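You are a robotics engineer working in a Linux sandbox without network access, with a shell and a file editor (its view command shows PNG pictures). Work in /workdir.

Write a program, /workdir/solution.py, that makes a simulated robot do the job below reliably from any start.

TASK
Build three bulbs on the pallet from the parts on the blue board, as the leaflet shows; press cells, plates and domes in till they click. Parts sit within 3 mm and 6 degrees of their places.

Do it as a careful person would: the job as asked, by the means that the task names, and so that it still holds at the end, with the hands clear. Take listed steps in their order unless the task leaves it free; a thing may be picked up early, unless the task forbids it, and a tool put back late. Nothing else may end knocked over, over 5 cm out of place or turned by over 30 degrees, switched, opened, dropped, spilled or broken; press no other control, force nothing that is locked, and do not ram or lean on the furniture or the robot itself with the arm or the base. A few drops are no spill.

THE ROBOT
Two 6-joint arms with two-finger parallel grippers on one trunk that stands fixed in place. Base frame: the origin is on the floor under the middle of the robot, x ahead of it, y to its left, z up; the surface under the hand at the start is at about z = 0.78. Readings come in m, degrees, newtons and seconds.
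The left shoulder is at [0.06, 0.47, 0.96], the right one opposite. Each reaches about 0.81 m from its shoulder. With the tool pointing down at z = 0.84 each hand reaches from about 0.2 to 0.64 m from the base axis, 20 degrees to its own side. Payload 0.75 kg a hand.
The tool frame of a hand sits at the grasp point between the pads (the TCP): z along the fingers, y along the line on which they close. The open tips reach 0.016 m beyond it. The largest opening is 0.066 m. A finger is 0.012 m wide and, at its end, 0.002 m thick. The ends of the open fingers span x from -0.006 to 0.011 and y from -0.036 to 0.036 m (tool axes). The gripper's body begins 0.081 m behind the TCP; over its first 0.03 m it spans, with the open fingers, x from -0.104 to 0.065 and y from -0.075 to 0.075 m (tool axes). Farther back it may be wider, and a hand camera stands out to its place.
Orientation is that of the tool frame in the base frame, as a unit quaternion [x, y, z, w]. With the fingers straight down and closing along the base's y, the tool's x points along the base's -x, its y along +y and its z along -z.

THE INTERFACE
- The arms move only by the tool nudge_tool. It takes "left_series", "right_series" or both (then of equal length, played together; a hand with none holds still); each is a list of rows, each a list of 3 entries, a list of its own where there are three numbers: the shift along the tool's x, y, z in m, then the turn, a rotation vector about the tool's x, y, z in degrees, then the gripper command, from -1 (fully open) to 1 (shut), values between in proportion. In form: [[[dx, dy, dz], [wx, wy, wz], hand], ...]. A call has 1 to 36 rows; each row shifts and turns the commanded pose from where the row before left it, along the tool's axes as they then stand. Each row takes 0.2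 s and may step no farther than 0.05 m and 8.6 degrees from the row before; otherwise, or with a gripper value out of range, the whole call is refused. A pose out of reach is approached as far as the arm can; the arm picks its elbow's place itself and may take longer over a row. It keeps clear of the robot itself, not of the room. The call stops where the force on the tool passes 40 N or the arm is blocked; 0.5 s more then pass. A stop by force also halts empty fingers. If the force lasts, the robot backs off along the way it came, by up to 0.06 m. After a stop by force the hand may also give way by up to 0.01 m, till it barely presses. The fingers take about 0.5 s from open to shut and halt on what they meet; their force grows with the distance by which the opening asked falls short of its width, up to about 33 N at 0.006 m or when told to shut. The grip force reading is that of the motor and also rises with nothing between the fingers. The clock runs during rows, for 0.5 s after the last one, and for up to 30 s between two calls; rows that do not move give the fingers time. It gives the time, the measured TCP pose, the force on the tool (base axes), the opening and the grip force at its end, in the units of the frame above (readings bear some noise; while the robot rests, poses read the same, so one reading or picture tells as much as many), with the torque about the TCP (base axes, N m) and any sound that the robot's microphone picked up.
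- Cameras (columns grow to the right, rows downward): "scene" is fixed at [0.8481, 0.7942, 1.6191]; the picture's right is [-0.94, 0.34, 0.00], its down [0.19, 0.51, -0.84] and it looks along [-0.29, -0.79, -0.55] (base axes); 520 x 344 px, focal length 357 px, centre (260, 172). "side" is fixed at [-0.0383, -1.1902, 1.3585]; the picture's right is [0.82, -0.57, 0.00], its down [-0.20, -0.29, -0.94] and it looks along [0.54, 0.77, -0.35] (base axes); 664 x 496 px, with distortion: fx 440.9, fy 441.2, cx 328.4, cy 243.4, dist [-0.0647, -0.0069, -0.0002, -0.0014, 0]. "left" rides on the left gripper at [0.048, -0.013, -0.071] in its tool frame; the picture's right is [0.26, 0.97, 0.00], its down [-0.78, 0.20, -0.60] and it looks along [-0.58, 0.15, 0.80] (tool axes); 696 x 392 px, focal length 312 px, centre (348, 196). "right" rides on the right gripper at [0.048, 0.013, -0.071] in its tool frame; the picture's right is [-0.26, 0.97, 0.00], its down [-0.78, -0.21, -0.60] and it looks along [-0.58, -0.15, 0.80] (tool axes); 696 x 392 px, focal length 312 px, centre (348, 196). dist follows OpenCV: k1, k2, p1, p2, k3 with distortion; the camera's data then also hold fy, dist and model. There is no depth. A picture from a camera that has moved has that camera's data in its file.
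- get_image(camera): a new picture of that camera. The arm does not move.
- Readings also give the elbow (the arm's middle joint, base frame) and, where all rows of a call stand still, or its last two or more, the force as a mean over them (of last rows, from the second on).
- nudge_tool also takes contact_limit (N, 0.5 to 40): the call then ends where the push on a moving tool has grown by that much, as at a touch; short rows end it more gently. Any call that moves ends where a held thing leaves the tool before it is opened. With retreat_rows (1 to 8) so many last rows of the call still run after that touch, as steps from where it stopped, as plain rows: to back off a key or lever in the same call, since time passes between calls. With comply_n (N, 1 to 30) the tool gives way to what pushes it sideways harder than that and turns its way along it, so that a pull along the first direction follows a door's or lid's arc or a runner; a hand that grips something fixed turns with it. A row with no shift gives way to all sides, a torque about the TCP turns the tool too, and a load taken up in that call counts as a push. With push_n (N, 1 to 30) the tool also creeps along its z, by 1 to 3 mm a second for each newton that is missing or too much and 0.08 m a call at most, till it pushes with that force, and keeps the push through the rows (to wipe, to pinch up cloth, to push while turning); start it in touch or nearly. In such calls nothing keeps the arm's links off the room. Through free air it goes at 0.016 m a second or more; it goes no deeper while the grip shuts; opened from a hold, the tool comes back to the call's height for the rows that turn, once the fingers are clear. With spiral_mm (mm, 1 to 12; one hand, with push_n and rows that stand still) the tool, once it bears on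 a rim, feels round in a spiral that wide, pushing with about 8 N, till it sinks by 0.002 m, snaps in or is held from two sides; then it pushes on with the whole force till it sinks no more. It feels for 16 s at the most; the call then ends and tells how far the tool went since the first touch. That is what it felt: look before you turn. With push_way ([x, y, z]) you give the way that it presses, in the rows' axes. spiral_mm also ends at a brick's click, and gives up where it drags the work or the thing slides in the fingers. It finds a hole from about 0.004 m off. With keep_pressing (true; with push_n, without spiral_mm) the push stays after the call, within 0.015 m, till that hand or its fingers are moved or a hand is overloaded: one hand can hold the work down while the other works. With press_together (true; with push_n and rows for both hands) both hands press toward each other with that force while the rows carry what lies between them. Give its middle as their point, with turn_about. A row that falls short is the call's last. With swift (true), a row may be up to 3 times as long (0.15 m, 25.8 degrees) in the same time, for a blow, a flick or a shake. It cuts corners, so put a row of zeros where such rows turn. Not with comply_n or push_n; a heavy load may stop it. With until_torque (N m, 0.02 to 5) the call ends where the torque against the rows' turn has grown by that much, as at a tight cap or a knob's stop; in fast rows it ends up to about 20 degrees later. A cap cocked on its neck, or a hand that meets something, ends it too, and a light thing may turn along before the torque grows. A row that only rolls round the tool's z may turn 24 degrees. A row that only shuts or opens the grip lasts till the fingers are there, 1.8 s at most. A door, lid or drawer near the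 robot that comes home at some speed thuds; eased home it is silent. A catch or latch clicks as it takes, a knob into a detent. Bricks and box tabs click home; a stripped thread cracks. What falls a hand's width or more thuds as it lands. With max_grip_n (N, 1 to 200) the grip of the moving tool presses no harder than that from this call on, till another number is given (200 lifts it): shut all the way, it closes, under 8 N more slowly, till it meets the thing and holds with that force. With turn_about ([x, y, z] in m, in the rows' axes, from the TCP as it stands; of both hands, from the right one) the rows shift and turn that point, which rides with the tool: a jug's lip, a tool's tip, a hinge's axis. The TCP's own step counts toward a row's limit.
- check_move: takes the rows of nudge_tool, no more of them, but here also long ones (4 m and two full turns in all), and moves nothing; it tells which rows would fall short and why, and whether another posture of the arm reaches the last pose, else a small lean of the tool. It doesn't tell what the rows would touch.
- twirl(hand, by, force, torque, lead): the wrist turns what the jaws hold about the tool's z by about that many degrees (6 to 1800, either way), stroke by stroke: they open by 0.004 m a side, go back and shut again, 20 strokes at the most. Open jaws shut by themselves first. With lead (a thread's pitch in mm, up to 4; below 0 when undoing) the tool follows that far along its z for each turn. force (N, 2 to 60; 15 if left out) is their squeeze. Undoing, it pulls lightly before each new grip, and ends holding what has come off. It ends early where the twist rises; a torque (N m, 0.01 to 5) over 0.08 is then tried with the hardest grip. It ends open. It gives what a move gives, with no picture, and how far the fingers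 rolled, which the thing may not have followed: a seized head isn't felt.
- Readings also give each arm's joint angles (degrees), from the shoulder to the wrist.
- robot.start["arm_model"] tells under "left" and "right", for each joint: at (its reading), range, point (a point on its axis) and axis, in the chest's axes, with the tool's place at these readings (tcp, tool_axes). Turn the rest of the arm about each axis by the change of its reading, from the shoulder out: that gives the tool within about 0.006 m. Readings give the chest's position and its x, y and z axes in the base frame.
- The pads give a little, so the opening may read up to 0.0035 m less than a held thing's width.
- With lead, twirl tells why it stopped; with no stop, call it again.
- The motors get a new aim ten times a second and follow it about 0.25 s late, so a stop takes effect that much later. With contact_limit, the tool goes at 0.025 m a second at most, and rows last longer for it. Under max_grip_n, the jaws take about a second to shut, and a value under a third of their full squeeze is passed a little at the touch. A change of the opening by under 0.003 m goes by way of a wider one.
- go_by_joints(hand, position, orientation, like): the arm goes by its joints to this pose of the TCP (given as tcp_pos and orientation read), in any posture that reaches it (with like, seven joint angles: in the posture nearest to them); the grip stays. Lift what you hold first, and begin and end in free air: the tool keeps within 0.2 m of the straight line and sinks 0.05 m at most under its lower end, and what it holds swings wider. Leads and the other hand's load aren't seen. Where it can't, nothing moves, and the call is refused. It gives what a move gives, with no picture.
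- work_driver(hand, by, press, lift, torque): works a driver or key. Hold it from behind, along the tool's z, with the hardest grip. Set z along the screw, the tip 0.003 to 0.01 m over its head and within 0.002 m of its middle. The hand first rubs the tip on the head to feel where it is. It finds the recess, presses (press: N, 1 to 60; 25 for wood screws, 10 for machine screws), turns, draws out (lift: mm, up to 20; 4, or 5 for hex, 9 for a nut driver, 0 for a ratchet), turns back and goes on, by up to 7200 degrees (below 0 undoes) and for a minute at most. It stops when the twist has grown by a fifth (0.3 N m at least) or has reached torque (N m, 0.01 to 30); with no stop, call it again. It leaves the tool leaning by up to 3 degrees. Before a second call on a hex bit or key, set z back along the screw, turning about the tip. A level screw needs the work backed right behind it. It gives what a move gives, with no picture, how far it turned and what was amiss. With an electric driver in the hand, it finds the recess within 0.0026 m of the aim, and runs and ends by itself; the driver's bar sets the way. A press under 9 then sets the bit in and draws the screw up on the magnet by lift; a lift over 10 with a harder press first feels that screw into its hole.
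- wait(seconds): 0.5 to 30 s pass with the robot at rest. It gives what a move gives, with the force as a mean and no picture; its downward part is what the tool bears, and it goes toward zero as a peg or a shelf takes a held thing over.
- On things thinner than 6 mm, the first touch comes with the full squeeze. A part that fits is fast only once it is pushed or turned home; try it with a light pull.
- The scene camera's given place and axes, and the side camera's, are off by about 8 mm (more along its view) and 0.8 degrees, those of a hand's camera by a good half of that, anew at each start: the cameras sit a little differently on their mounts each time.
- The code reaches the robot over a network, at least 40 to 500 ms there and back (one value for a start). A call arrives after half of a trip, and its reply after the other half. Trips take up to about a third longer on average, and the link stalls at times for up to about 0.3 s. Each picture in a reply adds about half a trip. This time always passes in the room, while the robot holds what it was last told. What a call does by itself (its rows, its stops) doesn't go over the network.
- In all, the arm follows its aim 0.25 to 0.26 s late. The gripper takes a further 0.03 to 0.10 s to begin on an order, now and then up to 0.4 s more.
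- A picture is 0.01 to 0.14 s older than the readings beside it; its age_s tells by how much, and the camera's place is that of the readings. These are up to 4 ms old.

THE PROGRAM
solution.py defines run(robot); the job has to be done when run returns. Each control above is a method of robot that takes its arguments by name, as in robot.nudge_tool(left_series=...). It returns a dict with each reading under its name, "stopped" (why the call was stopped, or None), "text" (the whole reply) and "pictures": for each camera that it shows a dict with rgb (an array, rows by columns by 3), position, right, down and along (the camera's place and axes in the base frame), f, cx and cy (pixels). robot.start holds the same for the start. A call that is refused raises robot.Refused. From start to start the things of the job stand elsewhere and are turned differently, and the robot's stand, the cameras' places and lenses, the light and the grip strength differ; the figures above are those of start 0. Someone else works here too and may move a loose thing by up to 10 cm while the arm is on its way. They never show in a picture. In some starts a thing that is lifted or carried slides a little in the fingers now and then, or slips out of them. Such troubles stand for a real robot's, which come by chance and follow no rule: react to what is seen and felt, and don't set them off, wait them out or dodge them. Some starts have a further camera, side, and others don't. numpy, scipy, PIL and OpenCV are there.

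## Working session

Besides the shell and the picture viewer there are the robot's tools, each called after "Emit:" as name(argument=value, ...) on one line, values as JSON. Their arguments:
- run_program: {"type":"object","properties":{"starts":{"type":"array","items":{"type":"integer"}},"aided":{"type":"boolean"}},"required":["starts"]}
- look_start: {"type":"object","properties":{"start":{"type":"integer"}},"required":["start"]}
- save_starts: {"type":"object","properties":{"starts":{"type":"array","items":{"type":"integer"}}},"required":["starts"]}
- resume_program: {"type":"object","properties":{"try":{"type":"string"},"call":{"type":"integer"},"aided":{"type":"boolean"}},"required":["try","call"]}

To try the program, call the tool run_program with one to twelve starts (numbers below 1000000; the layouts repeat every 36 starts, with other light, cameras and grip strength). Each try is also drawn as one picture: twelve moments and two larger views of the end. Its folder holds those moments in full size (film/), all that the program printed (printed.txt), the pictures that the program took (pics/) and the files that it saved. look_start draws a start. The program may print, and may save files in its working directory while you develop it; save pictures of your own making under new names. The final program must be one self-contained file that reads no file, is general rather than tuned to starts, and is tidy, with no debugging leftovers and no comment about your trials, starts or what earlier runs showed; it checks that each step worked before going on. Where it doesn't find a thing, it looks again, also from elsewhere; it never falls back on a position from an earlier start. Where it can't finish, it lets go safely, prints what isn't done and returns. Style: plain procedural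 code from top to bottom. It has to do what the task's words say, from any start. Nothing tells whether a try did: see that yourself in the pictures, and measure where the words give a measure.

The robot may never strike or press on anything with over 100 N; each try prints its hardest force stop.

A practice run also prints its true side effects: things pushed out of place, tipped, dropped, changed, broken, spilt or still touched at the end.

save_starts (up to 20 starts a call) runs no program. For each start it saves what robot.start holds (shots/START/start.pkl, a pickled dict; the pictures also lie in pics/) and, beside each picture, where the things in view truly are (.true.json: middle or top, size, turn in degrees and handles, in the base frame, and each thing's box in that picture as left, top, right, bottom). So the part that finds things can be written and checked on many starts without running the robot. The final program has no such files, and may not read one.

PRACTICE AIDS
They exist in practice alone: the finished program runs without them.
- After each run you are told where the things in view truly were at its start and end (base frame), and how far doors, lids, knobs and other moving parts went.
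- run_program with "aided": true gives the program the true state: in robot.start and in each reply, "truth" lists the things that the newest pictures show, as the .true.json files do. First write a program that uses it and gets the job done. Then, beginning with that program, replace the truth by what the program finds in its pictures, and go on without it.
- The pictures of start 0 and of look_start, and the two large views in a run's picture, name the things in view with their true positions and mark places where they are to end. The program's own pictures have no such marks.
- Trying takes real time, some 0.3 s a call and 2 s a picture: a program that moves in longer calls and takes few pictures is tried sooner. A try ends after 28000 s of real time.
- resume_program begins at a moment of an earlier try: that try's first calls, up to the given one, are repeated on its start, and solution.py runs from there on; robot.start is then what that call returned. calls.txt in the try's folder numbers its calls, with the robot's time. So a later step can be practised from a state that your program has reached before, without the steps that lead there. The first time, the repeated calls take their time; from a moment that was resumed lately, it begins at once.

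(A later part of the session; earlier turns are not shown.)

Emit:
run_program(starts=[73,75,78,79,80,84,86,96,98,99,101,103], aided=true)

```text
start 73: the simulator could not run this start; take another

start 75: the program ran to its end; ended at 841 s after 432 calls; force stops 0; side effects: none; picture: runs/031_start75/film.png
truly, at the start (base frame, m): white housing middle [0.437, 0.16, 0.824], turned -90.0 degrees; white housing middle [0.486, 0.254, 0.824], turned -104.0 degrees; white housing middle [0.366, 0.325, 0.824], turned -90.0 degrees; wired cell middle [0.335, -0.002, 0.825], turned -170.0 degrees; light plate middle [0.264, 0.028, 0.795], turned -30.0 degrees; opal dome middle [0.437, -0.26, 0.815], turned -90.0 degrees; wired cell middle [0.273, 0.142, 0.825], turned 64.0 degrees; light plate middle [0.305, -0.18, 0.804], turned -20.0 degrees; opal dome middle [0.497, -0.422, 0.805], turned -171.0 degrees; wired cell middle [0.525, -0.204, 0.813], turned -153.0 degrees; light plate middle [0.264, -0.28, 0.799], turned -87.0 degrees; opal dome middle [0.323, -0.445, 0.806], turned 142.0 degrees; blue kit board middle [0.375, -0.05, 0.796], turned -90.0 degrees; bulb pallet middle [0.433, -0.05, 0.816], turned -90.0 degrees; bulb leaflet middle [0.625, -0.05, 0.913], turned -90.0 degrees; green press button middle [0.646, -0.391, 0.857], slid to -0.0 (shut 0.0, open 0.005)
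truly, at the end (base frame, m): white housing middle [0.432, -0.146, 0.849], turned -136.0 degrees; white housing middle [0.433, 0.044, 0.849], turned -119.0 degrees; white housing middle [0.432, -0.051, 0.849], turned -79.0 degrees; wired cell middle [0.431, -0.052, 0.84], turned -140.0 degrees; light plate middle [0.433, 0.044, 0.886], turned 1.0 degrees; opal dome middle [0.432, -0.051, 0.903], turned -91.0 degrees; wired cell middle [0.432, 0.045, 0.84], turned 129.0 degrees; light plate middle [0.432, -0.146, 0.886], turned -34.0 degrees; opal dome middle [0.433, 0.044, 0.903], turned -65.0 degrees; wired cell middle [0.432, -0.147, 0.84], turned -53.0 degrees; light plate middle [0.432, -0.051, 0.886], turned 139.0 degrees; opal dome middle [0.432, -0.146, 0.903], turned -113.0 degrees; battery middle [0.288, -0.68, 0.793], turned -4.0 degrees; driver board middle [0.362, -0.682, 0.786], turned to -0.0 degrees (shut 0.0, open 170.0); driver board middle [0.309, -0.7, 0.786], turned to -0.0 degrees (shut 0.0, open 170.0); battery middle [0.387, -0.704, 0.793], turned 174.0 degrees
truly, parts that move: green press button slides from 0 (shut) to 5 (open) mm: -0 at the start, -0 to -0 on the way, -0 at the end; driver board turns from 0 (shut) to 170 (open) degrees: 0 at the start, 0 to 0 on the way, 0 at the end; driver board turns from 0 (shut) to 170 (open) degrees: -0 at the start, -0 to -0 on the way, -0 at the end; driver board turns from 0 (shut) to 170 (open) degrees: -0 at the start, -0 to -0 on the way, -0 at the end; press ram slides from 0 (shut) to 105 (open) mm: 0 at the start, 0 to 0 on the way, 0 at the end; battery lead turns from 0 (shut) to 110 (open) degrees: -0 at the start, -0 to -0 on the way, -0 at the end; battery lead turns from 0 (shut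) to 110 (open) degrees: 0 at the start, 0 to 0 on the way, 0 at the end
END h3 c3 p3 d3 calls 432 t 841 cpu 110

start 78: the program ran to its end; ended at 564 s after 227 calls; force stops 0; side effects: bk housing1 is still touched; picture: runs/031_start78/film.png
truly, at the start (base frame, m): white housing middle [0.467, 0.035, 0.824], turned 173.0 degrees; white housing middle [0.509, 0.229, 0.816], turned 135.0 degrees; white housing middle [0.29, 0.117, 0.824], turned 114.0 degrees; wired cell middle [0.348, 0.24, 0.817], turned -109.0 degrees; light plate middle [0.281, -0.16, 0.801], turned 76.0 degrees; opal dome middle [0.37, -0.37, 0.808], turned -80.0 degrees; wired cell middle [0.548, 0.097, 0.79], turned -24.0 degrees; light plate middle [0.305, -0.28, 0.804], turned -20.0 degrees; opal dome middle [0.358, -0.548, 0.805], turned -177.0 degrees; wired cell middle [0.369, 0.134, 0.825], turned 121.0 degrees; light plate middle [0.516, -0.427, 0.792], turned 93.0 degrees; opal dome middle [0.265, -0.393, 0.812], turned 1.0 degrees; blue kit board middle [0.375, -0.15, 0.796], turned -90.0 degrees; bulb pallet middle [0.433, -0.15, 0.816], turned -90.0 degrees; bulb leaflet middle [0.625, -0.15, 0.913], turned -90.0 degrees
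truly, at the end (base frame, m): white housing middle [0.223, -0.488, 0.801], turned -143.0 degrees; white housing middle [0.433, -0.055, 0.849], turned 130.0 degrees; white housing middle [0.434, -0.15, 0.849], turned 56.0 degrees; wired cell middle [0.348, 0.24, 0.817], turned -109.0 degrees; light plate middle [0.281, -0.16, 0.801], turned 76.0 degrees; opal dome middle [0.37, -0.37, 0.808], turned -80.0 degrees; wired cell middle [0.548, 0.097, 0.79], turned -24.0 degrees; light plate middle [0.305, -0.28, 0.804], turned -20.0 degrees; opal dome middle [0.358, -0.549, 0.805], turned -177.0 degrees; wired cell middle [0.369, 0.134, 0.825], turned 121.0 degrees; light plate middle [0.516, -0.427, 0.792], turned 93.0 degrees; opal dome middle [0.262, -0.387, 0.811], turned -3.0 degrees; battery middle [0.288, -0.78, 0.793], turned -4.0 degrees; driver board middle [0.362, -0.782, 0.786], turned to -0.0 degrees (shut 0.0, open 170.0); driver board middle [0.309, -0.8, 0.786], turned to -0.0 degrees (shut 0.0, open 170.0); green press button middle [0.646, -0.491, 0.857], slid to -0.0 (shut 0.0, open 0.005)
truly, parts that move: green press button slides from 0 (shut) to 5 (open) mm: -0 at the start, -0 to -0 on the way, -0 at the end; driver board turns from 0 (shut) to 170 (open) degrees: -0 at the start, -0 to -0 on the way, -0 at the end; driver board turns from 0 (shut) to 170 (open) degrees: -0 at the start, -0 to -0 on the way, -0 at the end; driver board turns from 0 (shut) to 170 (open) degrees: -0 at the start, -0 to -0 on the way, -0 at the end; press ram slides from 0 (shut) to 105 (open) mm: 0 at the start, 0 to 0 on the way, 0 at the end; battery lead turns from 0 (shut) to 110 (open) degrees: -0 at the start, -0 to -0 on the way, -0 at the end; battery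 lead turns from 0 (shut) to 110 (open) degrees: 0 at the start, 0 to 0 on the way, 0 at the end
END h2 c0 p0 d0 calls 227 t 564 cpu 152

start 79: the program ran to its end; ended at 958 s after 416 calls; force stops 0; side effects: none; picture: runs/031_start79/film.png
truly, at the start (base frame, m): white housing middle [0.451, 0.14, 0.824], turned -2.0 degrees; white housing middle [0.645, 0.277, 0.816], turned 57.0 degrees; white housing middle [0.42, 0.266, 0.824], turned -47.0 degrees; wired cell middle [0.434, 0.078, 0.825], turned 3.0 degrees; light plate middle [0.431, -0.08, 0.795], turned -84.0 degrees; opal dome middle [0.573, -0.375, 0.812], turned 20.0 degrees; wired cell middle [0.382, 0.12, 0.825], turned -94.0 degrees; light plate middle [0.417, -0.217, 0.804], turned 2.0 degrees; opal dome middle [0.455, -0.528, 0.8], turned 176.0 degrees; wired cell middle [0.332, -0.234, 0.817], turned -7.0 degrees; light plate middle [0.435, -0.313, 0.802], turned -4.0 degrees; opal dome middle [0.42, -0.428, 0.815], turned -90.0 degrees; blue kit board middle [0.475, -0.1, 0.796], turned -90.0 degrees; bulb pallet middle [0.533, -0.1, 0.816], turned -90.0 degrees; bulb leaflet middle [0.717, -0.061, 0.913], turned -91.0 degrees
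truly, at the end (base frame, m): white housing middle [0.533, -0.194, 0.849], turned -49.0 degrees; white housing middle [0.533, -0.006, 0.849], turned 26.0 degrees; white housing middle [0.533, -0.101, 0.849], turned -85.0 degrees; wired cell middle [0.534, -0.006, 0.841], turned -34.0 degrees; light plate middle [0.431, -0.08, 0.795], turned -84.0 degrees; opal dome middle [0.574, -0.375, 0.812], turned 20.0 degrees; wired cell middle [0.532, -0.101, 0.84], turned -179.0 degrees; light plate middle [0.417, -0.217, 0.804], turned 2.0 degrees; opal dome middle [0.455, -0.528, 0.8], turned 176.0 degrees; wired cell middle [0.534, -0.194, 0.84], turned 32.0 degrees; light plate middle [0.435, -0.313, 0.802], turned -4.0 degrees; opal dome middle [0.42, -0.428, 0.815], turned -90.0 degrees; battery middle [0.388, -0.731, 0.793], turned -4.0 degrees; driver board middle [0.409, -0.75, 0.786], turned to -0.0 degrees (shut 0.0, open 170.0); battery middle [0.487, -0.754, 0.793], turned 174.0 degrees; battery middle [0.551, -0.731, 0.793], turned 3.0 degrees
truly, parts that move: driver board turns from 0 (shut) to 170 (open) degrees: 0 at the start, 0 to 0 on the way, -0 at the end; driver board turns from 0 (shut) to 170 (open) degrees: -0 at the start, -0 to -0 on the way, -0 at the end; driver board turns from 0 (shut) to 170 (open) degrees: -0 at the start, -0 to -0 on the way, -0 at the end; green press button slides from 0 (shut) to 5 (open) mm: -0 at the start, -0 to -0 on the way, -0 at the end; press ram slides from 0 (shut) to 105 (open) mm: 0 at the start, 0 to 0 on the way, 0 at the end; battery lead turns from 0 (shut) to 110 (open) degrees: -0 at the start, -0 to -0 on the way, -0 at the end; battery lead turns from 0 (shut) to 110 (open) degrees: 0 at the start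, 0 to 0 on the way, 0 at the end; battery lead turns from 0 (shut) to 110 (open) degrees: 0 at the start, 0 to 0 on the way, 0 at the end
END h3 c2 p0 d0 calls 416 t 958 cpu 165

start 80: the program ran to its end; ended at 801 s after 290 calls; force stops 0; side effects: none; picture: runs/031_start80/film.png
truly, at the start (base frame, m): white housing middle [0.537, 0.16, 0.824], turned -90.0 degrees; white housing middle [0.566, 0.325, 0.824], turned 109.0 degrees; white housing middle [0.384, 0.235, 0.824], turned -130.0 degrees; wired cell middle [0.442, 0.123, 0.825], turned 101.0 degrees; light plate middle [0.358, -0.025, 0.795], turned 2.0 degrees; opal dome middle [0.537, -0.26, 0.815], turned -90.0 degrees; wired cell middle [0.459, 0.019, 0.825], turned -60.0 degrees; light plate middle [0.475, -0.404, 0.799], turned -40.0 degrees; opal dome middle [0.451, -0.302, 0.812], turned 14.0 degrees; wired cell middle [0.341, 0.062, 0.817], turned -124.0 degrees; light plate middle [0.63, -0.384, 0.787], turned -22.0 degrees; opal dome middle [0.357, -0.421, 0.805], turned 89.0 degrees; blue kit board middle [0.475, -0.05, 0.796], turned -90.0 degrees; bulb pallet middle [0.533, -0.05, 0.816], turned -90.0 degrees
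truly, at the end (base frame, m): white housing middle [0.533, 0.045, 0.849], turned -120.0 degrees; white housing middle [0.533, -0.145, 0.849], turned 78.0 degrees; white housing middle [0.534, -0.054, 0.856], turned -171.0 degrees; wired cell middle [0.442, 0.123, 0.825], turned 101.0 degrees; light plate middle [0.358, -0.025, 0.795], turned 2.0 degrees; opal dome middle [0.537, -0.26, 0.815], turned -90.0 degrees; wired cell middle [0.459, 0.019, 0.825], turned -60.0 degrees; light plate middle [0.475, -0.404, 0.799], turned -40.0 degrees; opal dome middle [0.451, -0.301, 0.811], turned 14.0 degrees; wired cell middle [0.341, 0.062, 0.817], turned -124.0 degrees; light plate middle [0.63, -0.384, 0.787], turned -22.0 degrees; opal dome middle [0.357, -0.421, 0.805], turned 89.0 degrees; battery middle [0.388, -0.68, 0.793], turned -4.0 degrees; driver board middle [0.409, -0.7, 0.786], turned to -0.0 degrees (shut 0.0, open 170.0); driver board middle [0.462, -0.682, 0.786], turned to -0.0 degrees (shut 0.0, open 170.0); battery middle [0.487, -0.704, 0.793], turned 174.0 degrees
truly, parts that move: driver board turns from 0 (shut) to 170 (open) degrees: -0 at the start, -0 to -0 on the way, -0 at the end; driver board turns from 0 (shut) to 170 (open) degrees: -0 at the start, -0 to -0 on the way, -0 at the end; driver board turns from 0 (shut) to 170 (open) degrees: -0 at the start, -0 to -0 on the way, -0 at the end; green press button slides from 0 (shut) to 5 (open) mm: -0 at the start, -0 to -0 on the way, -0 at the end; press ram slides from 0 (shut) to 105 (open) mm: 0 at the start, 0 to 0 on the way, 0 at the end
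END h2 c0 p0 d0 calls 290 t 801 cpu 359

start 84: the program ran to its end; ended at 823 s after 362 calls; force stops 0; side effects: none; picture: runs/031_start84/film.png
truly, at the start (base frame, m): white housing middle [0.408, 0.115, 0.824], turned 121.0 degrees; white housing middle [0.579, 0.175, 0.816], turned -154.0 degrees; white housing middle [0.295, 0.266, 0.803], turned -99.0 degrees; wired cell middle [0.43, 0.197, 0.825], turned -116.0 degrees; light plate middle [0.281, -0.17, 0.802], turned 15.0 degrees; opal dome middle [0.437, -0.36, 0.815], turned -90.0 degrees; wired cell middle [0.363, -0.141, 0.825], turned 64.0 degrees; light plate middle [0.26, -0.261, 0.797], turned -168.0 degrees; opal dome middle [0.416, -0.54, 0.806], turned 40.0 degrees; wired cell middle [0.288, 0.06, 0.825], turned 91.0 degrees; light plate middle [0.53, -0.484, 0.787], turned 67.0 degrees; opal dome middle [0.285, -0.553, 0.805], turned -26.0 degrees; blue kit board middle [0.375, -0.15, 0.796], turned -90.0 degrees; bulb pallet middle [0.433, -0.15, 0.816], turned -90.0 degrees; bulb leaflet middle [0.615, -0.113, 0.913], turned -88.0 degrees
truly, at the end (base frame, m): white housing middle [0.433, -0.246, 0.849], turned 73.0 degrees; white housing middle [0.433, -0.056, 0.849], turned 173.0 degrees; white housing middle [0.433, -0.151, 0.849], turned -19.0 degrees; wired cell middle [0.434, -0.057, 0.84], turned -60.0 degrees; light plate middle [0.433, -0.056, 0.886], turned -91.0 degrees; opal dome middle [0.433, -0.151, 0.903], turned -105.0 degrees; wired cell middle [0.433, -0.15, 0.84], turned 63.0 degrees; light plate middle [0.433, -0.246, 0.886], turned -122.0 degrees; opal dome middle [0.433, -0.056, 0.903], turned 145.0 degrees; wired cell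 middle [0.434, -0.246, 0.84], turned -6.0 degrees; light plate middle [0.433, -0.151, 0.886], turned 113.0 degrees; opal dome middle [0.433, -0.246, 0.903], turned 50.0 degrees; battery middle [0.288, -0.78, 0.793], turned -4.0 degrees; driver board middle [0.362, -0.782, 0.786], turned to -0.0 degrees (shut 0.0, open 170.0); green press button middle [0.646, -0.491, 0.857], slid to -0.0 (shut 0.0, open 0.005); driver board middle [0.309, -0.8, 0.786], turned to -0.0 degrees (shut 0.0, open 170.0)
truly, parts that move: green press button slides from 0 (shut) to 5 (open) mm: -0 at the start, -0 to -0 on the way, -0 at the end; driver board turns from 0 (shut) to 170 (open) degrees: -0 at the start, -0 to -0 on the way, -0 at the end; press ram slides from 0 (shut) to 105 (open) mm: 0 at the start, 0 to 0 on the way, 0 at the end; battery lead turns from 0 (shut) to 110 (open) degrees: 0 at the start, 0 to 0 on the way, -0 at the end; driver board turns from 0 (shut) to 170 (open) degrees: -0 at the start, -0 to -0 on the way, -0 at the end; driver board turns from 0 (shut) to 170 (open) degrees: -0 at the start, -0 to -0 on the way, -0 at the end
END h3 c3 p3 d3 calls 362 t 823 cpu 139

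start 86: the program ran to its end; ended at 652 s after 309 calls; force stops 0; side effects: none; picture: runs/031_start86/film.png
truly, at the start (base frame, m): white housing middle [0.537, 0.01, 0.824], turned -90.0 degrees; white housing middle [0.501, 0.162, 0.824], turned 72.0 degrees; white housing middle [0.392, 0.091, 0.824], turned -30.0 degrees; wired cell middle [0.429, -0.111, 0.825], turned -2.0 degrees; light plate middle [0.44, -0.243, 0.801], turned 80.0 degrees; opal dome middle [0.537, -0.41, 0.815], turned -90.0 degrees; wired cell middle [0.455, -0.006, 0.825], turned -162.0 degrees; light plate middle [0.417, -0.329, 0.804], turned -171.0 degrees; opal dome middle [0.605, -0.541, 0.806], turned 127.0 degrees; wired cell middle [0.341, 0.002, 0.817], turned -89.0 degrees; light plate middle [0.4, -0.494, 0.802], turned 148.0 degrees; opal dome middle [0.485, -0.625, 0.8], turned 64.0 degrees; blue kit board middle [0.475, -0.2, 0.796], turned -90.0 degrees; bulb pallet middle [0.533, -0.2, 0.816], turned -90.0 degrees; bulb leaflet middle [0.714, -0.209, 0.913], turned -90.0 degrees
truly, at the end (base frame, m): white housing middle [0.533, -0.2, 0.849], turned -120.0 degrees; white housing middle [0.533, -0.295, 0.849], turned 43.0 degrees; white housing middle [0.533, -0.105, 0.849], turned -40.0 degrees; wired cell middle [0.526, -0.297, 0.853], turned 13.0 degrees; light plate middle [0.44, -0.243, 0.801], turned 80.0 degrees; opal dome middle [0.537, -0.41, 0.815], turned -90.0 degrees; wired cell middle [0.532, -0.106, 0.84], turned -144.0 degrees; light plate middle [0.417, -0.329, 0.804], turned -171.0 degrees; opal dome middle [0.605, -0.541, 0.806], turned 127.0 degrees; wired cell middle [0.532, -0.201, 0.84], turned -156.0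 degrees; light plate middle [0.4, -0.494, 0.802], turned 148.0 degrees; opal dome middle [0.485, -0.625, 0.8], turned 64.0 degrees; blue kit board middle [0.475, -0.2, 0.796], turned -90.0 degrees
truly, parts that move: driver board turns from 0 (shut) to 170 (open) degrees: -0 at the start, -0 to -0 on the way, -0 at the end; driver board turns from 0 (shut) to 170 (open) degrees: -0 at the start, -0 to -0 on the way, -0 at the end; green press button slides from 0 (shut) to 5 (open) mm: -0 at the start, -0 to -0 on the way, -0 at the end; press ram slides from 0 (shut) to 105 (open) mm: 0 at the start, 0 to 0 on the way, 0 at the end; battery lead turns from 0 (shut) to 110 (open) degrees: -0 at the start, -0 to -0 on the way, -0 at the end; driver board turns from 0 (shut) to 170 (open) degrees: -0 at the start, -0 to -0 on the way, -0 at the end
END h3 c2 p0 d0 calls 309 t 652 cpu 99

start 96: the simulator could not run this start; take another

start 98: the program did not end by itself; ended at 394 s after 172 calls; force stops 0; side effects: bk housing1 is still touched; picture: runs/031_start98/film.png
truly, at the start (base frame, m): white housing middle [0.473, 0.033, 0.824], turned -179.0 degrees; white housing middle [0.498, 0.198, 0.808], turned -59.0 degrees; white housing middle [0.322, 0.106, 0.824], turned 176.0 degrees; wired cell middle [0.315, 0.286, 0.791], turned 9.0 degrees; light plate middle [0.27, -0.254, 0.8], turned 115.0 degrees; opal dome middle [0.536, -0.485, 0.8], turned -105.0 degrees; wired cell middle [0.274, 0.032, 0.825], turned -6.0 degrees; light plate middle [0.414, -0.375, 0.805], turned 160.0 degrees; opal dome middle [0.437, -0.472, 0.815], turned -90.0 degrees; wired cell middle [0.26, -0.07, 0.825], turned 110.0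 degrees; light plate middle [0.328, -0.373, 0.804], turned 98.0 degrees; opal dome middle [0.366, -0.574, 0.8], turned 52.0 degrees; blue kit board middle [0.375, -0.15, 0.796], turned -90.0 degrees; bulb pallet middle [0.433, -0.15, 0.816], turned -90.0 degrees; bulb leaflet middle [0.625, -0.15, 0.913], turned -90.0 degrees
truly, at the end (base frame, m): white housing middle [0.357, -0.01, 0.824], turned 152.0 degrees; white housing middle [0.433, -0.055, 0.849], turned -88.0 degrees; white housing middle [0.354, -0.102, 0.81], turned 166.0 degrees; wired cell middle [0.315, 0.286, 0.791], turned 9.0 degrees; light plate middle [0.269, -0.254, 0.8], turned 115.0 degrees; opal dome middle [0.536, -0.485, 0.8], turned -105.0 degrees; wired cell middle [0.274, 0.032, 0.825], turned -6.0 degrees; light plate middle [0.414, -0.375, 0.805], turned 161.0 degrees; opal dome middle [0.437, -0.472, 0.815], turned -90.0 degrees; wired cell middle [0.26, -0.07, 0.825], turned 110.0 degrees; light plate middle [0.328, -0.373, 0.804], turned 98.0 degrees; opal dome middle [0.366, -0.574, 0.8], turned 52.0 degrees; bulb pallet middle [0.433, -0.15, 0.816], turned -90.0 degrees; blue kit board middle [0.375, -0.15, 0.796], turned -90.0 degrees; bulb leaflet middle [0.625, -0.15, 0.913], turned -90.0 degrees; battery middle [0.288, -0.78, 0.793], turned -4.0 degrees
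truly, parts that move: green press button slides from 0 (shut) to 5 (open) mm: -0 at the start, -0 to -0 on the way, -0 at the end; driver board turns from 0 (shut) to 170 (open) degrees: -0 at the start, -0 to -0 on the way, -0 at the end; driver board turns from 0 (shut) to 170 (open) degrees: -0 at the start, -0 to -0 on the way, -0 at the end; driver board turns from 0 (shut) to 170 (open) degrees: -0 at the start, -0 to -0 on the way, -0 at the end; press ram slides from 0 (shut) to 105 (open) mm: 0 at the start, 0 to 0 on the way, 0 at the end; battery lead turns from 0 (shut) to 110 (open) degrees: 0 at the start, 0 to 0 on the way, 0 at the end; battery lead turns from 0 (shut) to 110 (open) degrees: -0 at the start, -0 to -0 on the way, -0 at the end; battery lead turns from 0 (shut) to 110 (open) degrees: 0 at the start, 0 to 0 on the way, 0 at the end

start 99: the program ran to its end; ended at 497 s after 206 calls; force stops 0; side effects: none; picture: runs/031_start99/film.png
truly, at the start (base frame, m): white housing middle [0.576, 0.044, 0.824], turned -93.0 degrees; white housing middle [0.45, 0.269, 0.803], turned 59.0 degrees; white housing middle [0.374, 0.201, 0.824], turned 89.0 degrees; wired cell middle [0.343, -0.056, 0.817], turned 127.0 degrees; light plate middle [0.405, -0.185, 0.804], turned -90.0 degrees; opal dome middle [0.537, -0.36, 0.815], turned -90.0 degrees; wired cell middle [0.567, 0.143, 0.825], turned 47.0 degrees; light plate middle [0.438, -0.3, 0.801], turned 89.0 degrees; opal dome middle [0.585, -0.531, 0.805], turned -159.0 degrees; wired cell middle [0.624, -0.104, 0.813], turned -178.0 degrees; light plate middle [0.472, -0.568, 0.787], turned -30.0 degrees; opal dome middle [0.476, -0.449, 0.812], turned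 111.0 degrees; blue kit board middle [0.475, -0.15, 0.796], turned -90.0 degrees; bulb pallet middle [0.533, -0.15, 0.816], turned -90.0 degrees; bulb leaflet middle [0.725, -0.15, 0.913], turned -90.0 degrees
truly, at the end (base frame, m): white housing middle [0.576, 0.044, 0.824], turned -93.0 degrees; white housing middle [0.538, -0.055, 0.856], turned -44.0 degrees; white housing middle [0.374, 0.201, 0.824], turned 89.0 degrees; wired cell middle [0.343, -0.056, 0.817], turned 127.0 degrees; light plate middle [0.405, -0.185, 0.804], turned -90.0 degrees; opal dome middle [0.537, -0.36, 0.815], turned -90.0 degrees; wired cell middle [0.567, 0.143, 0.825], turned 47.0 degrees; light plate middle [0.438, -0.301, 0.801], turned 89.0 degrees; opal dome middle [0.585, -0.531, 0.805], turned -159.0 degrees; wired cell middle [0.373, -0.009, 0.825], turned 157.0 degrees; light plate middle [0.472, -0.568, 0.787], turned -30.0 degrees; opal dome middle [0.476, -0.449, 0.812], turned 111.0 degrees; battery middle [0.388, -0.78, 0.793], turned -4.0 degrees; driver board middle [0.409, -0.8, 0.786], turned to -0.0 degrees (shut 0.0, open 170.0)
truly, parts that move: driver board turns from 0 (shut) to 170 (open) degrees: -0 at the start, -0 to -0 on the way, -0 at the end; driver board turns from 0 (shut) to 170 (open) degrees: -0 at the start, -0 to -0 on the way, -0 at the end; green press button slides from 0 (shut) to 5 (open) mm: -0 at the start, -0 to -0 on the way, -0 at the end; press ram slides from 0 (shut) to 105 (open) mm: 0 at the start, 0 to 0 on the way, 0 at the end; driver board turns from 0 (shut) to 170 (open) degrees: -0 at the start, -0 to -0 on the way, -0 at the end; battery lead turns from 0 (shut) to 110 (open) degrees: -0 at the start, -0 to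 -0 on the way, -0 at the end
END h0 c0 p0 d0 calls 206 t 497 cpu 240

start 101: the simulator could not run this start; take another

start 103: the program ran to its end; ended at 758 s after 351 calls; force stops 0; side effects: none; picture: runs/031_start103/film.png
truly, at the start (base frame, m): white housing middle [0.375, 0.271, 0.802], turned -9.0 degrees; white housing middle [0.516, 0.058, 0.824], turned 55.0 degrees; white housing middle [0.376, 0.095, 0.824], turned -35.0 degrees; wired cell middle [0.292, 0.086, 0.817], turned -140.0 degrees; light plate middle [0.394, -0.188, 0.801], turned 4.0 degrees; opal dome middle [0.487, -0.36, 0.815], turned -90.0 degrees; wired cell middle [0.292, -0.294, 0.817], turned 96.0 degrees; light plate middle [0.355, -0.28, 0.804], turned -20.0 degrees; opal dome middle [0.479, -0.556, 0.804], turned -42.0 degrees; wired cell middle [0.294, -0.154, 0.817], turned -29.0 degrees; light plate middle [0.355, -0.375, 0.804], turned 50.0 degrees; opal dome middle [0.578, -0.486, 0.802], turned 177.0 degrees; blue kit board middle [0.425, -0.15, 0.796], turned -90.0 degrees; bulb pallet middle [0.483, -0.15, 0.816], turned -90.0 degrees; bulb leaflet middle [0.675, -0.15, 0.913], turned -90.0 degrees; green press button middle [0.696, -0.491, 0.857], slid to -0.0 (shut 0.0, open 0.005)
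truly, at the end (base frame, m): white housing middle [0.483, -0.245, 0.849], turned 5.0 degrees; white housing middle [0.482, -0.055, 0.849], turned 56.0 degrees; white housing middle [0.483, -0.15, 0.849], turned -83.0 degrees; wired cell middle [0.292, 0.085, 0.817], turned -135.0 degrees; light plate middle [0.394, -0.188, 0.801], turned 4.0 degrees; opal dome middle [0.487, -0.36, 0.815], turned -90.0 degrees; wired cell middle [0.484, -0.245, 0.84], turned 15.0 degrees; light plate middle [0.355, -0.28, 0.804], turned -20.0 degrees; opal dome middle [0.479, -0.556, 0.804], turned -42.0 degrees; wired cell middle [0.482, -0.151, 0.84], turned -140.0 degrees; light plate middle [0.355, -0.375, 0.804], turned 50.0 degrees; opal dome middle [0.578, -0.486, 0.802], turned 177.0 degrees; battery middle [0.338, -0.78, 0.793], turned -4.0 degrees; driver board middle [0.412, -0.782, 0.786], turned to -0.0 degrees (shut 0.0, open 170.0); driver board middle [0.359, -0.8, 0.786], turned to -0.0 degrees (shut 0.0, open 170.0)
truly, parts that move: green press button slides from 0 (shut) to 5 (open) mm: -0 at the start, -0 to -0 on the way, -0 at the end; driver board turns from 0 (shut) to 170 (open) degrees: -0 at the start, -0 to -0 on the way, -0 at the end; driver board turns from 0 (shut) to 170 (open) degrees: -0 at the start, -0 to -0 on the way, -0 at the end; driver board turns from 0 (shut) to 170 (open) degrees: -0 at the start, -0 to -0 on the way, -0 at the end; press ram slides from 0 (shut) to 105 (open) mm: 0 at the start, 0 to 0 on the way, 0 at the end; battery lead turns from 0 (shut) to 110 (open) degrees: -0 at the start, -0 to -0 on the way, -0 at the end; battery lead turns from 0 (shut) to 110 (open) degrees: 0 at the start, 0 to 0 on the way, 0 at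 the end
END h3 c2 p0 d0 calls 351 t 758 cpu 153
```

```bash
cd /workdir; ls runs | grep 031; cat > lg <<'E'
#!/bin/bash
# lg RUN_start [from [to]] : short log between call numbers
awk -v a=${2:-0} -v b=${3:-9999} '/^STEP/{n=$3} n>=a&&n<=b' /workdir/runs/$1/log.txt | grep -vE "${X:-look pic|trace}" | cut -c1-${W:-190}
E
chmod +x lg; X="look pic|trace|settle|bear|grip " ./lg 031_start78; echo; X="look pic|trace|settle|bear|grip " ./lg 031_start98; cat runs/031_start98/printed.txt | tail
```

```text
031_start101
031_start103
031_start73
031_start75
031_start78
031_start79
031_start80
031_start84
031_start86
031_start96
031_start98
031_start99
board [ 375.0 -150.0    0.0]
  calibrate True [-0.2 -0.6  0.1 -5.7 -0.1 -4.2]
  calibrate True [-2.3 -0.4 -0.1  1.3  2.9 -1.3]
stock h [-85 267] t0 m1.07 | h [ 92 185] t0 m1.06 | h [134 379] t0 m0.94 | c [ -5 283] t0 m1.17 | c [174 252] t92 m0.98 | c [-26 391] t1 m0.83 | p [ 141 -277] t10 m1.05 | p [ -70 -130] t0 m1
STEP call 42 t 74 cpu 10
  PLAN left housing w2 lean 30 cost 3.6 from [134.0 379.3 780.9] t0 to 0 wrist [440.0 -32.1  34.7  61.2] [563.3  -4.1  48.6   8.0]
    refit housing True merit 0.96 moved [ 0.1 -0.0 -0.3  0.0  0.1  0.0] foot [134.0 379.3 780.6] err [0.1 0.2 0.5] tilt 0.2/0 foot 780
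    hold pic 21 merit 0.76 seen 148 open 39.0 moved [-2.6 -0.4  1.1 -0.2  0.2  0.1] err [-0.1 -1.4  0.4] tilt 0.5/1 foot 818
  picked True
    hold pic 22 merit 0.47 seen 150 open 39.4 moved [-0.1  0.6  0.3 -0.4 -0.2  0.2] err [ 0.0 -0.9  1.2] tilt 1.0/1 foot 863
    spiral went [  2.6  -2.8 -10.3] z 815.3 F [1.9, -2.5, 5.4]
  PUT housing attempt 0 True
    refit housing True merit 1.05 moved [ 1.0 -1.3  0.6 -0.8 -0.5  0.0] foot [ 59.0  93.7 813.6] err [ 0.6 -0.8  0.5] tilt 1.0/0 foot 813
STEP call 63 t 133 cpu 13
  PLAN right housing w2 lean 30 cost 2.1 from [-85.1 267.0 788.3] t0 to 1 wrist [540.9   5.1  41.1  -9.6] [416.2 -28.7  33.9  53.2]
    refit housing True merit 1.05 moved [ 0.1  0.2 -0.1  0.1 -0.1 -0.0] foot [-85.0 267.2 788.1] err [-0.0  0.1  0.1] tilt 0.1/0 foot 788
    hold pic 25 merit 0.78 seen 151 open 38.4 moved [-1.6  1.0  0.3 -0.5 -0.6  0.3] err [-0.7  1.9  0.5] tilt 1.0/1 foot 827
  picked True
    hold pic 26 merit 0.57 seen 154 open 38.8 moved [-0.3  0.2  0.3 -0.1 -0.4  0.0] err [0.4 1.1 0.4] tilt 0.9/1 foot 865
    spiral went [ -1.9   0.8 -11.8] z 815.8 F [-1.2, 1.9, 5.0]
  PUT housing attempt 0 True
    refit housing True merit 0.94 moved [ 0.8  0.7  0.5  0.3 -0.7 -0.0] foot [ 58.8   0.7 813.5] err [0.3 0.6 0.5] tilt 0.8/0 foot 813
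STEP call 84 t 196 cpu 15
  PLAN right housing w2 lean -20 cost 7.4 from [ 92.0 185.0 788.6] t0 to 2 wrist [586.2   9.5  65.8 151.5] [511.2  -3.8  89.3 -10.6]
    refit housing True merit 1.02 moved [ 0.2 -0.1 -0.2 -0.2 -0.4 -0.0] foot [ 92.2 185.0 788.3] err [-0.0  0.0  0.3] tilt 0.4/0 foot 788
    hold pic 29 merit 0.61 seen 125 open 43.0 moved [ 0.4  0.9  0.5 -1.2 -1.1 -0.4] err [ 0.2 -0.9 -0.3] tilt 2.0/1 foot 829
  picked True
    hold pic 30 merit 0.56 seen 126 open 43.6 moved [ 0.0 -0.1  0.2  0.1  0.3  0.0] err [-0.6  0.9 -0.0] tilt 0.1/1 foot 867
    spiral went [-2.5 -2.8 -3.5] z 820.1 F [-6.0, -2.8, 4.7]
  PUT housing attempt 0 False
STEP call 106 t 267 cpu 17
  SURVEY
      NEW white housing [ -93.0 -337.0 1030.0] tilt 33 yaw -89.0
      call 124 nudge_tool {} stopped: None heard: thud
      NEW white housing [-154.0 -337.0  801.0] tilt 76 yaw -151.0
      NEW opal dome [-113.0 -237.0  811.0] tilt 15 yaw -3.0
stock h [-154 -337] t76 m0.74 | c [175 252] t93 m1.05 | c [ -5 283] t1 m0.98 | c [-26 391] t0 m0.92 | p [ 141 -277] t10 m1.04 | p [ -70 -130] t0 m1.02 | p [-94 -10] t12 m0.96 | d [  -5 -220]
STEP call 146 t 343 cpu 89
  SURVEY
stock h [-153 -337] t77 m0.87 | c [ -5 283] t1 m1.15 | c [174 252] t92 m1.05 | c [-26 391] t1 m0.87 | p [ 142 -277] t10 m1.05 | p [-94 -10] t12 m1.00 | p [ -70 -130] t0 m0.99 | d [  -5 -220]
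STEP call 186 t 454 cpu 143
  SURVEY
stock h [-152 -338] t77 m0.97 | c [175 252] t94 m1.05 | c [ -5 283] t0 m0.99 | c [-26 391] t1 m0.92 | p [ 141 -277] t10 m1.05 | p [ -70 -130] t0 m1.03 | p [-94 -10] t12 m0.99 | d [  -5 -220]

board [ 375.0 -150.0    0.0]
  calibrate True [ 0.5  0.1 -0.2 -1.7  2.9  1.3]
  calibrate True [-1.7 -0.2  0.1  5.2 -0.2  2.2]
stock h [123 348] t80 m0.92 | h [-53 256] t0 m0.91 | h [ 98 183] t0 m0.84 | c [-60 431] t93 m1.11 | c [-102  182] t1 m0.99 | c [-115   79] t0 m0.90 | p [ -47 -222] t17 m1.00 | p [-105 -104] 
STEP call 44 t 74 cpu 41
  PLAN left housing w64 lean 75 cost 10.7 from [ 91.1 332.4 802.0] t80 to 0 wrist [491.3 -14.8  54.6 -42.2] [ 504.3  100.1   54.2 -127.8]
    refit housing True merit 0.90 moved [ 0.2  0.4 -0.3 -0.1  0.1  0.1] foot [ 91.3 332.8 801.8] err [ 0.1  0.5 -0.3] tilt 80.5/81 foot 757
    hold pic 22 merit 0.98 seen 74 open 47.3 moved [-1.2 -0.6 -0.1  0.2  1.0 -0.8] err [ 0.5  0.9 -0.9] tilt 81.6/81 foot 795
  picked True
    hold pic 23 merit 0.19 seen 62 open 46.7 moved [0.0 0.0 0.0 0.0 0.0 0.0] err [-0.2  0.1  0.6] tilt 0.1/1 foot 866
    spiral went [  1.9  -0.8 -15.0] z 810.6 F [1.2, -1.5, -0.1]
  PUT housing attempt 0 True
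    refit housing False merit 0.00 moved [0.0 0.0 0.0 0.0 0.0 0.0] foot [ 58.0  95.0 813.0] err [-0.0  1.0 -0.0] tilt 0.0/0 foot 813
STEP call 66 t 150 cpu 48
  SURVEY
stock h [-53 256] t0 m0.93 | h [ 98 183] t0 m0.91 | c [-60 431] t91 m1.12 | c [-102  182] t1 m1.01 | c [-115   79] t0 m0.76 | p [ -47 -222] t17 m1.01 | p [  39 -225] t20 m0.92 | p [-105 -104
STEP call 105 t 218 cpu 100
  PLAN right housing w2 lean 30 cost 2.4 from [-53.0 255.6 788.6] t0 to 1 wrist [547.6  -4.9  42.8   9.3] [422.3 -27.8  34.2  51.6]
    refit housing True merit 0.90 moved [ 0.2  0.3 -0.2  0.2 -0.2  0.0] foot [-52.8 255.9 788.5] err [ 0.1 -0.1  0.4] tilt 0.1/0 foot 788
    hold pic 44 merit 0.72 seen 132 open 43.5 moved [-1.4  1.8  0.9  0.0 -0.2 -0.0] err [0.1 1.3 0.5] tilt 0.3/0 foot 827
  picked True
STEP call 116 t 275 cpu 103
  SURVEY
      NEW white housing [-21.0  48.0 810.0] tilt 73 yaw 166.0
stock h [-21  48] t73 m0.95 | h [ 98 183] t0 m0.88 | c [-60 431] t93 m1.12 | c [-102  182] t0 m1.00 | p [ -47 -222] t17 m1.03 | p [-105 -104] t11 m0.94 | p [  38 -225] t20 m0.92 | d [  -9 -4
STEP call 156 t 344 cpu 114
  PLAN left housing w2 lean 30 cost 6.6 from [ 98.0 183.0 788.2] t0 to [-20.0 140.0 788.0] wrist [507.7   2.2  35.1  -4.4] [475.9 -17.2  32.8  30.9]
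    refit housing True merit 0.87 moved [ 0.2  0.1 -0.3  0.1 -0.2  0.0] foot [ 98.2 183.1 787.9] err [ 0.2  0.1 -0.1] tilt 0.0/0 foot 788
    hold pic 64 merit 0.41 seen 149 open 38.6 moved [-0.7  1.0 -1.2 -0.0  0.4  0.0] err [-1.2  1.7  1.0] tilt 0.4/0 foot 826
  picked True
    hold pic 65 merit 0.73 seen 151 open 38.9 moved [-2.0  0.0  2.4 -0.4 -1.2  0.2] err [-0.1 -0.5  0.4] tilt 1.7/1 foot 810
```

```bash
cd /workdir; ./lg 031_start78 84 84;  ./lg 031_start98 105 105; tail -5 runs/031_start98/log.txt | cut -c1-200; X="look pic|trace|settle|grip " ./lg 031_start80 44 150
```

```text
STEP call 84 t 196 cpu 15
  PLAN right housing w2 lean -20 cost 7.4 from [ 92.0 185.0 788.6] t0 to 2 wrist [586.2   9.5  65.8 151.5] [511.2  -3.8  89.3 -10.6]
    refit housing True merit 1.02 moved [ 0.2 -0.1 -0.2 -0.2 -0.4 -0.0] foot [ 92.2 185.0 788.3] err [-0.0  0.0  0.3] tilt 0.4/0 foot 788
    settle True 4 calls miss [-0.5  0.4 -1.4  0.5 -0.2 -0.5] z 846.7
    grip 42.7
    hold pic 29 merit 0.61 seen 125 open 43.0 moved [ 0.4  0.9  0.5 -1.2 -1.1 -0.4] err [ 0.2 -0.9 -0.3] tilt 2.0/1 foot 829
  picked True
    hold pic 30 merit 0.56 seen 126 open 43.6 moved [ 0.0 -0.1  0.2  0.1  0.3  0.0] err [-0.6  0.9 -0.0] tilt 0.1/1 foot 867
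    settle True 8 calls miss [-1.1 -0.6  2.5  0.2  0.0 -0.1] z 823.5
    spiral went [-2.5 -2.8 -3.5] z 820.1 F [-6.0, -2.8, 4.7]
  PUT housing attempt 0 False
STEP call 105 t 218 cpu 100
  PLAN right housing w2 lean 30 cost 2.4 from [-53.0 255.6 788.6] t0 to 1 wrist [547.6  -4.9  42.8   9.3] [422.3 -27.8  34.2  51.6]
    refit housing True merit 0.90 moved [ 0.2  0.3 -0.2  0.2 -0.2  0.0] foot [-52.8 255.9 788.5] err [ 0.1 -0.1  0.4] tilt 0.1/0 foot 788
    settle True 3 calls miss [-0.6  0.8 -1.5 -0.1 -0.2 -0.1] z 847.0
    grip 43.2
    hold pic 44 merit 0.72 seen 132 open 43.5 moved [-1.4  1.8  0.9  0.0 -0.2 -0.0] err [0.1 1.3 0.5] tilt 0.3/0 foot 827
  picked True
  picked True
    look pic 65 call 167 marks (89, 163) shift [-0.2  0.3  0.1]
    hold pic 65 merit 0.73 seen 151 open 38.9 moved [-2.0  0.0  2.4 -0.4 -1.2  0.2] err [-0.1 -0.5  0.4] tilt 1.7/1 foot 810
    trace -3.4,2.7,-19.5 -1.3,-1.0,-6.0 -0.2,-1.0,-1.0
    settle True 2 calls miss [-1.0 -0.3 -1.0  0.4  0.4 -0.1] z 793.0
STEP call 60 t 142 cpu 12
  PLAN left housing w2 lean 10 cost 8.6 from [-90.9 285.0 788.5] t0 to [-100.0   80.0  788.0] wrist [381.5   1.5  43.9  -7.7] [517.9  -1.1  59.5   6.1]
    refit housing True merit 0.99 moved [ 0.3 -0.1 -0.2 -0.0 -0.4 -0.0] foot [-90.6 284.9 788.3] err [ 0.4 -0.1  0.3] tilt 0.1/0 foot 788
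    hold pic 24 merit 0.81 seen 142 open 41.3 moved [-0.3  0.5  0.3 -0.3 -0.1  0.1] err [ 0.4  0.2 -0.4] tilt 0.8/0 foot 828
  picked True
    hold pic 25 merit 0.66 seen 142 open 41.3 moved [ 0.0 -0.0  0.1  0.0 -0.1 -0.0] err [ 0.3 -0.6  1.0] tilt 0.4/1 foot 806
  PUT housing attempt 0 True
      NEW white housing [-100.0   80.0  824.0] tilt 0 yaw -160.0
    refit housing True merit 0.99 moved [ 1.0 -0.7  0.5 -0.4 -0.8  0.0] foot [-99.0  79.3 788.5] err [ 0.5 -0.4  0.4] tilt 0.9/0 foot 788
STEP call 78 t 182 cpu 19
  PLAN left housing w2 lean 30 cost 9.7 from [ 90.3 374.9 788.6] t1 to [-30.0  10.0 788.0] wrist [450.4 -28.8  35.9  55.0] [548.0  -5.8  42.7  11.2]
    refit housing True merit 0.94 moved [ 0.2 -0.1 -0.1 -0.1 -0.1  0.0] foot [ 90.5 374.7 788.4] err [-0.2 -0.3  0.4] tilt 0.5/0 foot 788
    hold pic 28 merit 0.78 seen 151 open 39.7 moved [-2.2  1.3  1.5 -0.7 -0.3  0.4] err [0.6 0.3 0.7] tilt 0.8/1 foot 826
  picked True
    hold pic 29 merit 0.64 seen 153 open 40.2 moved [-0.3 -0.3  0.4  0.2 -0.5 -0.1] err [0.5 0.4 0.8] tilt 0.4/0 foot 805
  PUT housing attempt 0 True
      NEW white housing [-30.0   9.0 824.0] tilt 0 yaw 93.0
    refit housing True merit 1.05 moved [ 0.7 -0.8  0.4 -0.3 -0.4  0.0] foot [-29.3   9.2 788.4] err [0.5 0.4 0.3] tilt 0.5/0 foot 788
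STEP call 97 t 229 cpu 29
  PLAN right housing w2 lean 30 cost 2.2 from [-99.0  79.3 788.5] t1 to 1 wrist [501.2   0.1  33.9  -1.9] [546.3   2.7  44.6  -5.3]
    refit housing True merit 0.89 moved [ 0.1  0.5 -0.0  0.5  0.4  0.0] foot [-98.9  79.9 788.5] err [ 0.8 -0.2  0.4] tilt 0.4/0 foot 788
    hold pic 32 merit 0.79 seen 153 open 38.3 moved [-2.3 -0.0  1.4  0.4 -1.0 -0.2] err [ 1.4 -0.2 -0.2] tilt 1.7/1 foot 825
  picked True
    hold pic 33 merit 0.54 seen 154 open 38.6 moved [-0.1 -0.0  0.0  0.0 -0.3 -0.0] err [2.3 0.7 4.1] tilt 0.5/1 foot 859
    spiral went [-4.3 -2.0 -9.8] z 817.5 F [1.3, 0.1, 5.4]
  PUT housing attempt 0 False
    hold pic 34 merit 0.34 seen 172 open 43.2 moved [0.0 0.0 0.0 0.0 0.0 0.0] err [-2.8 -5.1  3.6] tilt 1.6/5 foot 847
      call 120 nudge_tool {'push_n': 3, 'spiral_mm': 4} stopped: stopped in row 8 (right hand): it sank and bears again, or is held from two sides; the commanded pose is now the measured one
    spiral went [-10.3 -12.7 -18.2] z 829.4 F [1.2, 0.2, 2.3]
  PUT housing attempt 1 False
STEP call 122 t 308 cpu 32
  SURVEY
      NEW white housing [ 59.0  -4.0 856.0] tilt 14 yaw -171.0
stock h [59 -4] t14 m0.74 | h [-30   9] t0 m1.03 | c [-33 172] t1 m0.85 | c [-133  113] t1 m0.84 | c [-17  70] t0 m0.84 | p [ 155 -334] t1 m1.05 | p [   0 -354] t8 m1.00 | p [-117   25] t1 m
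```

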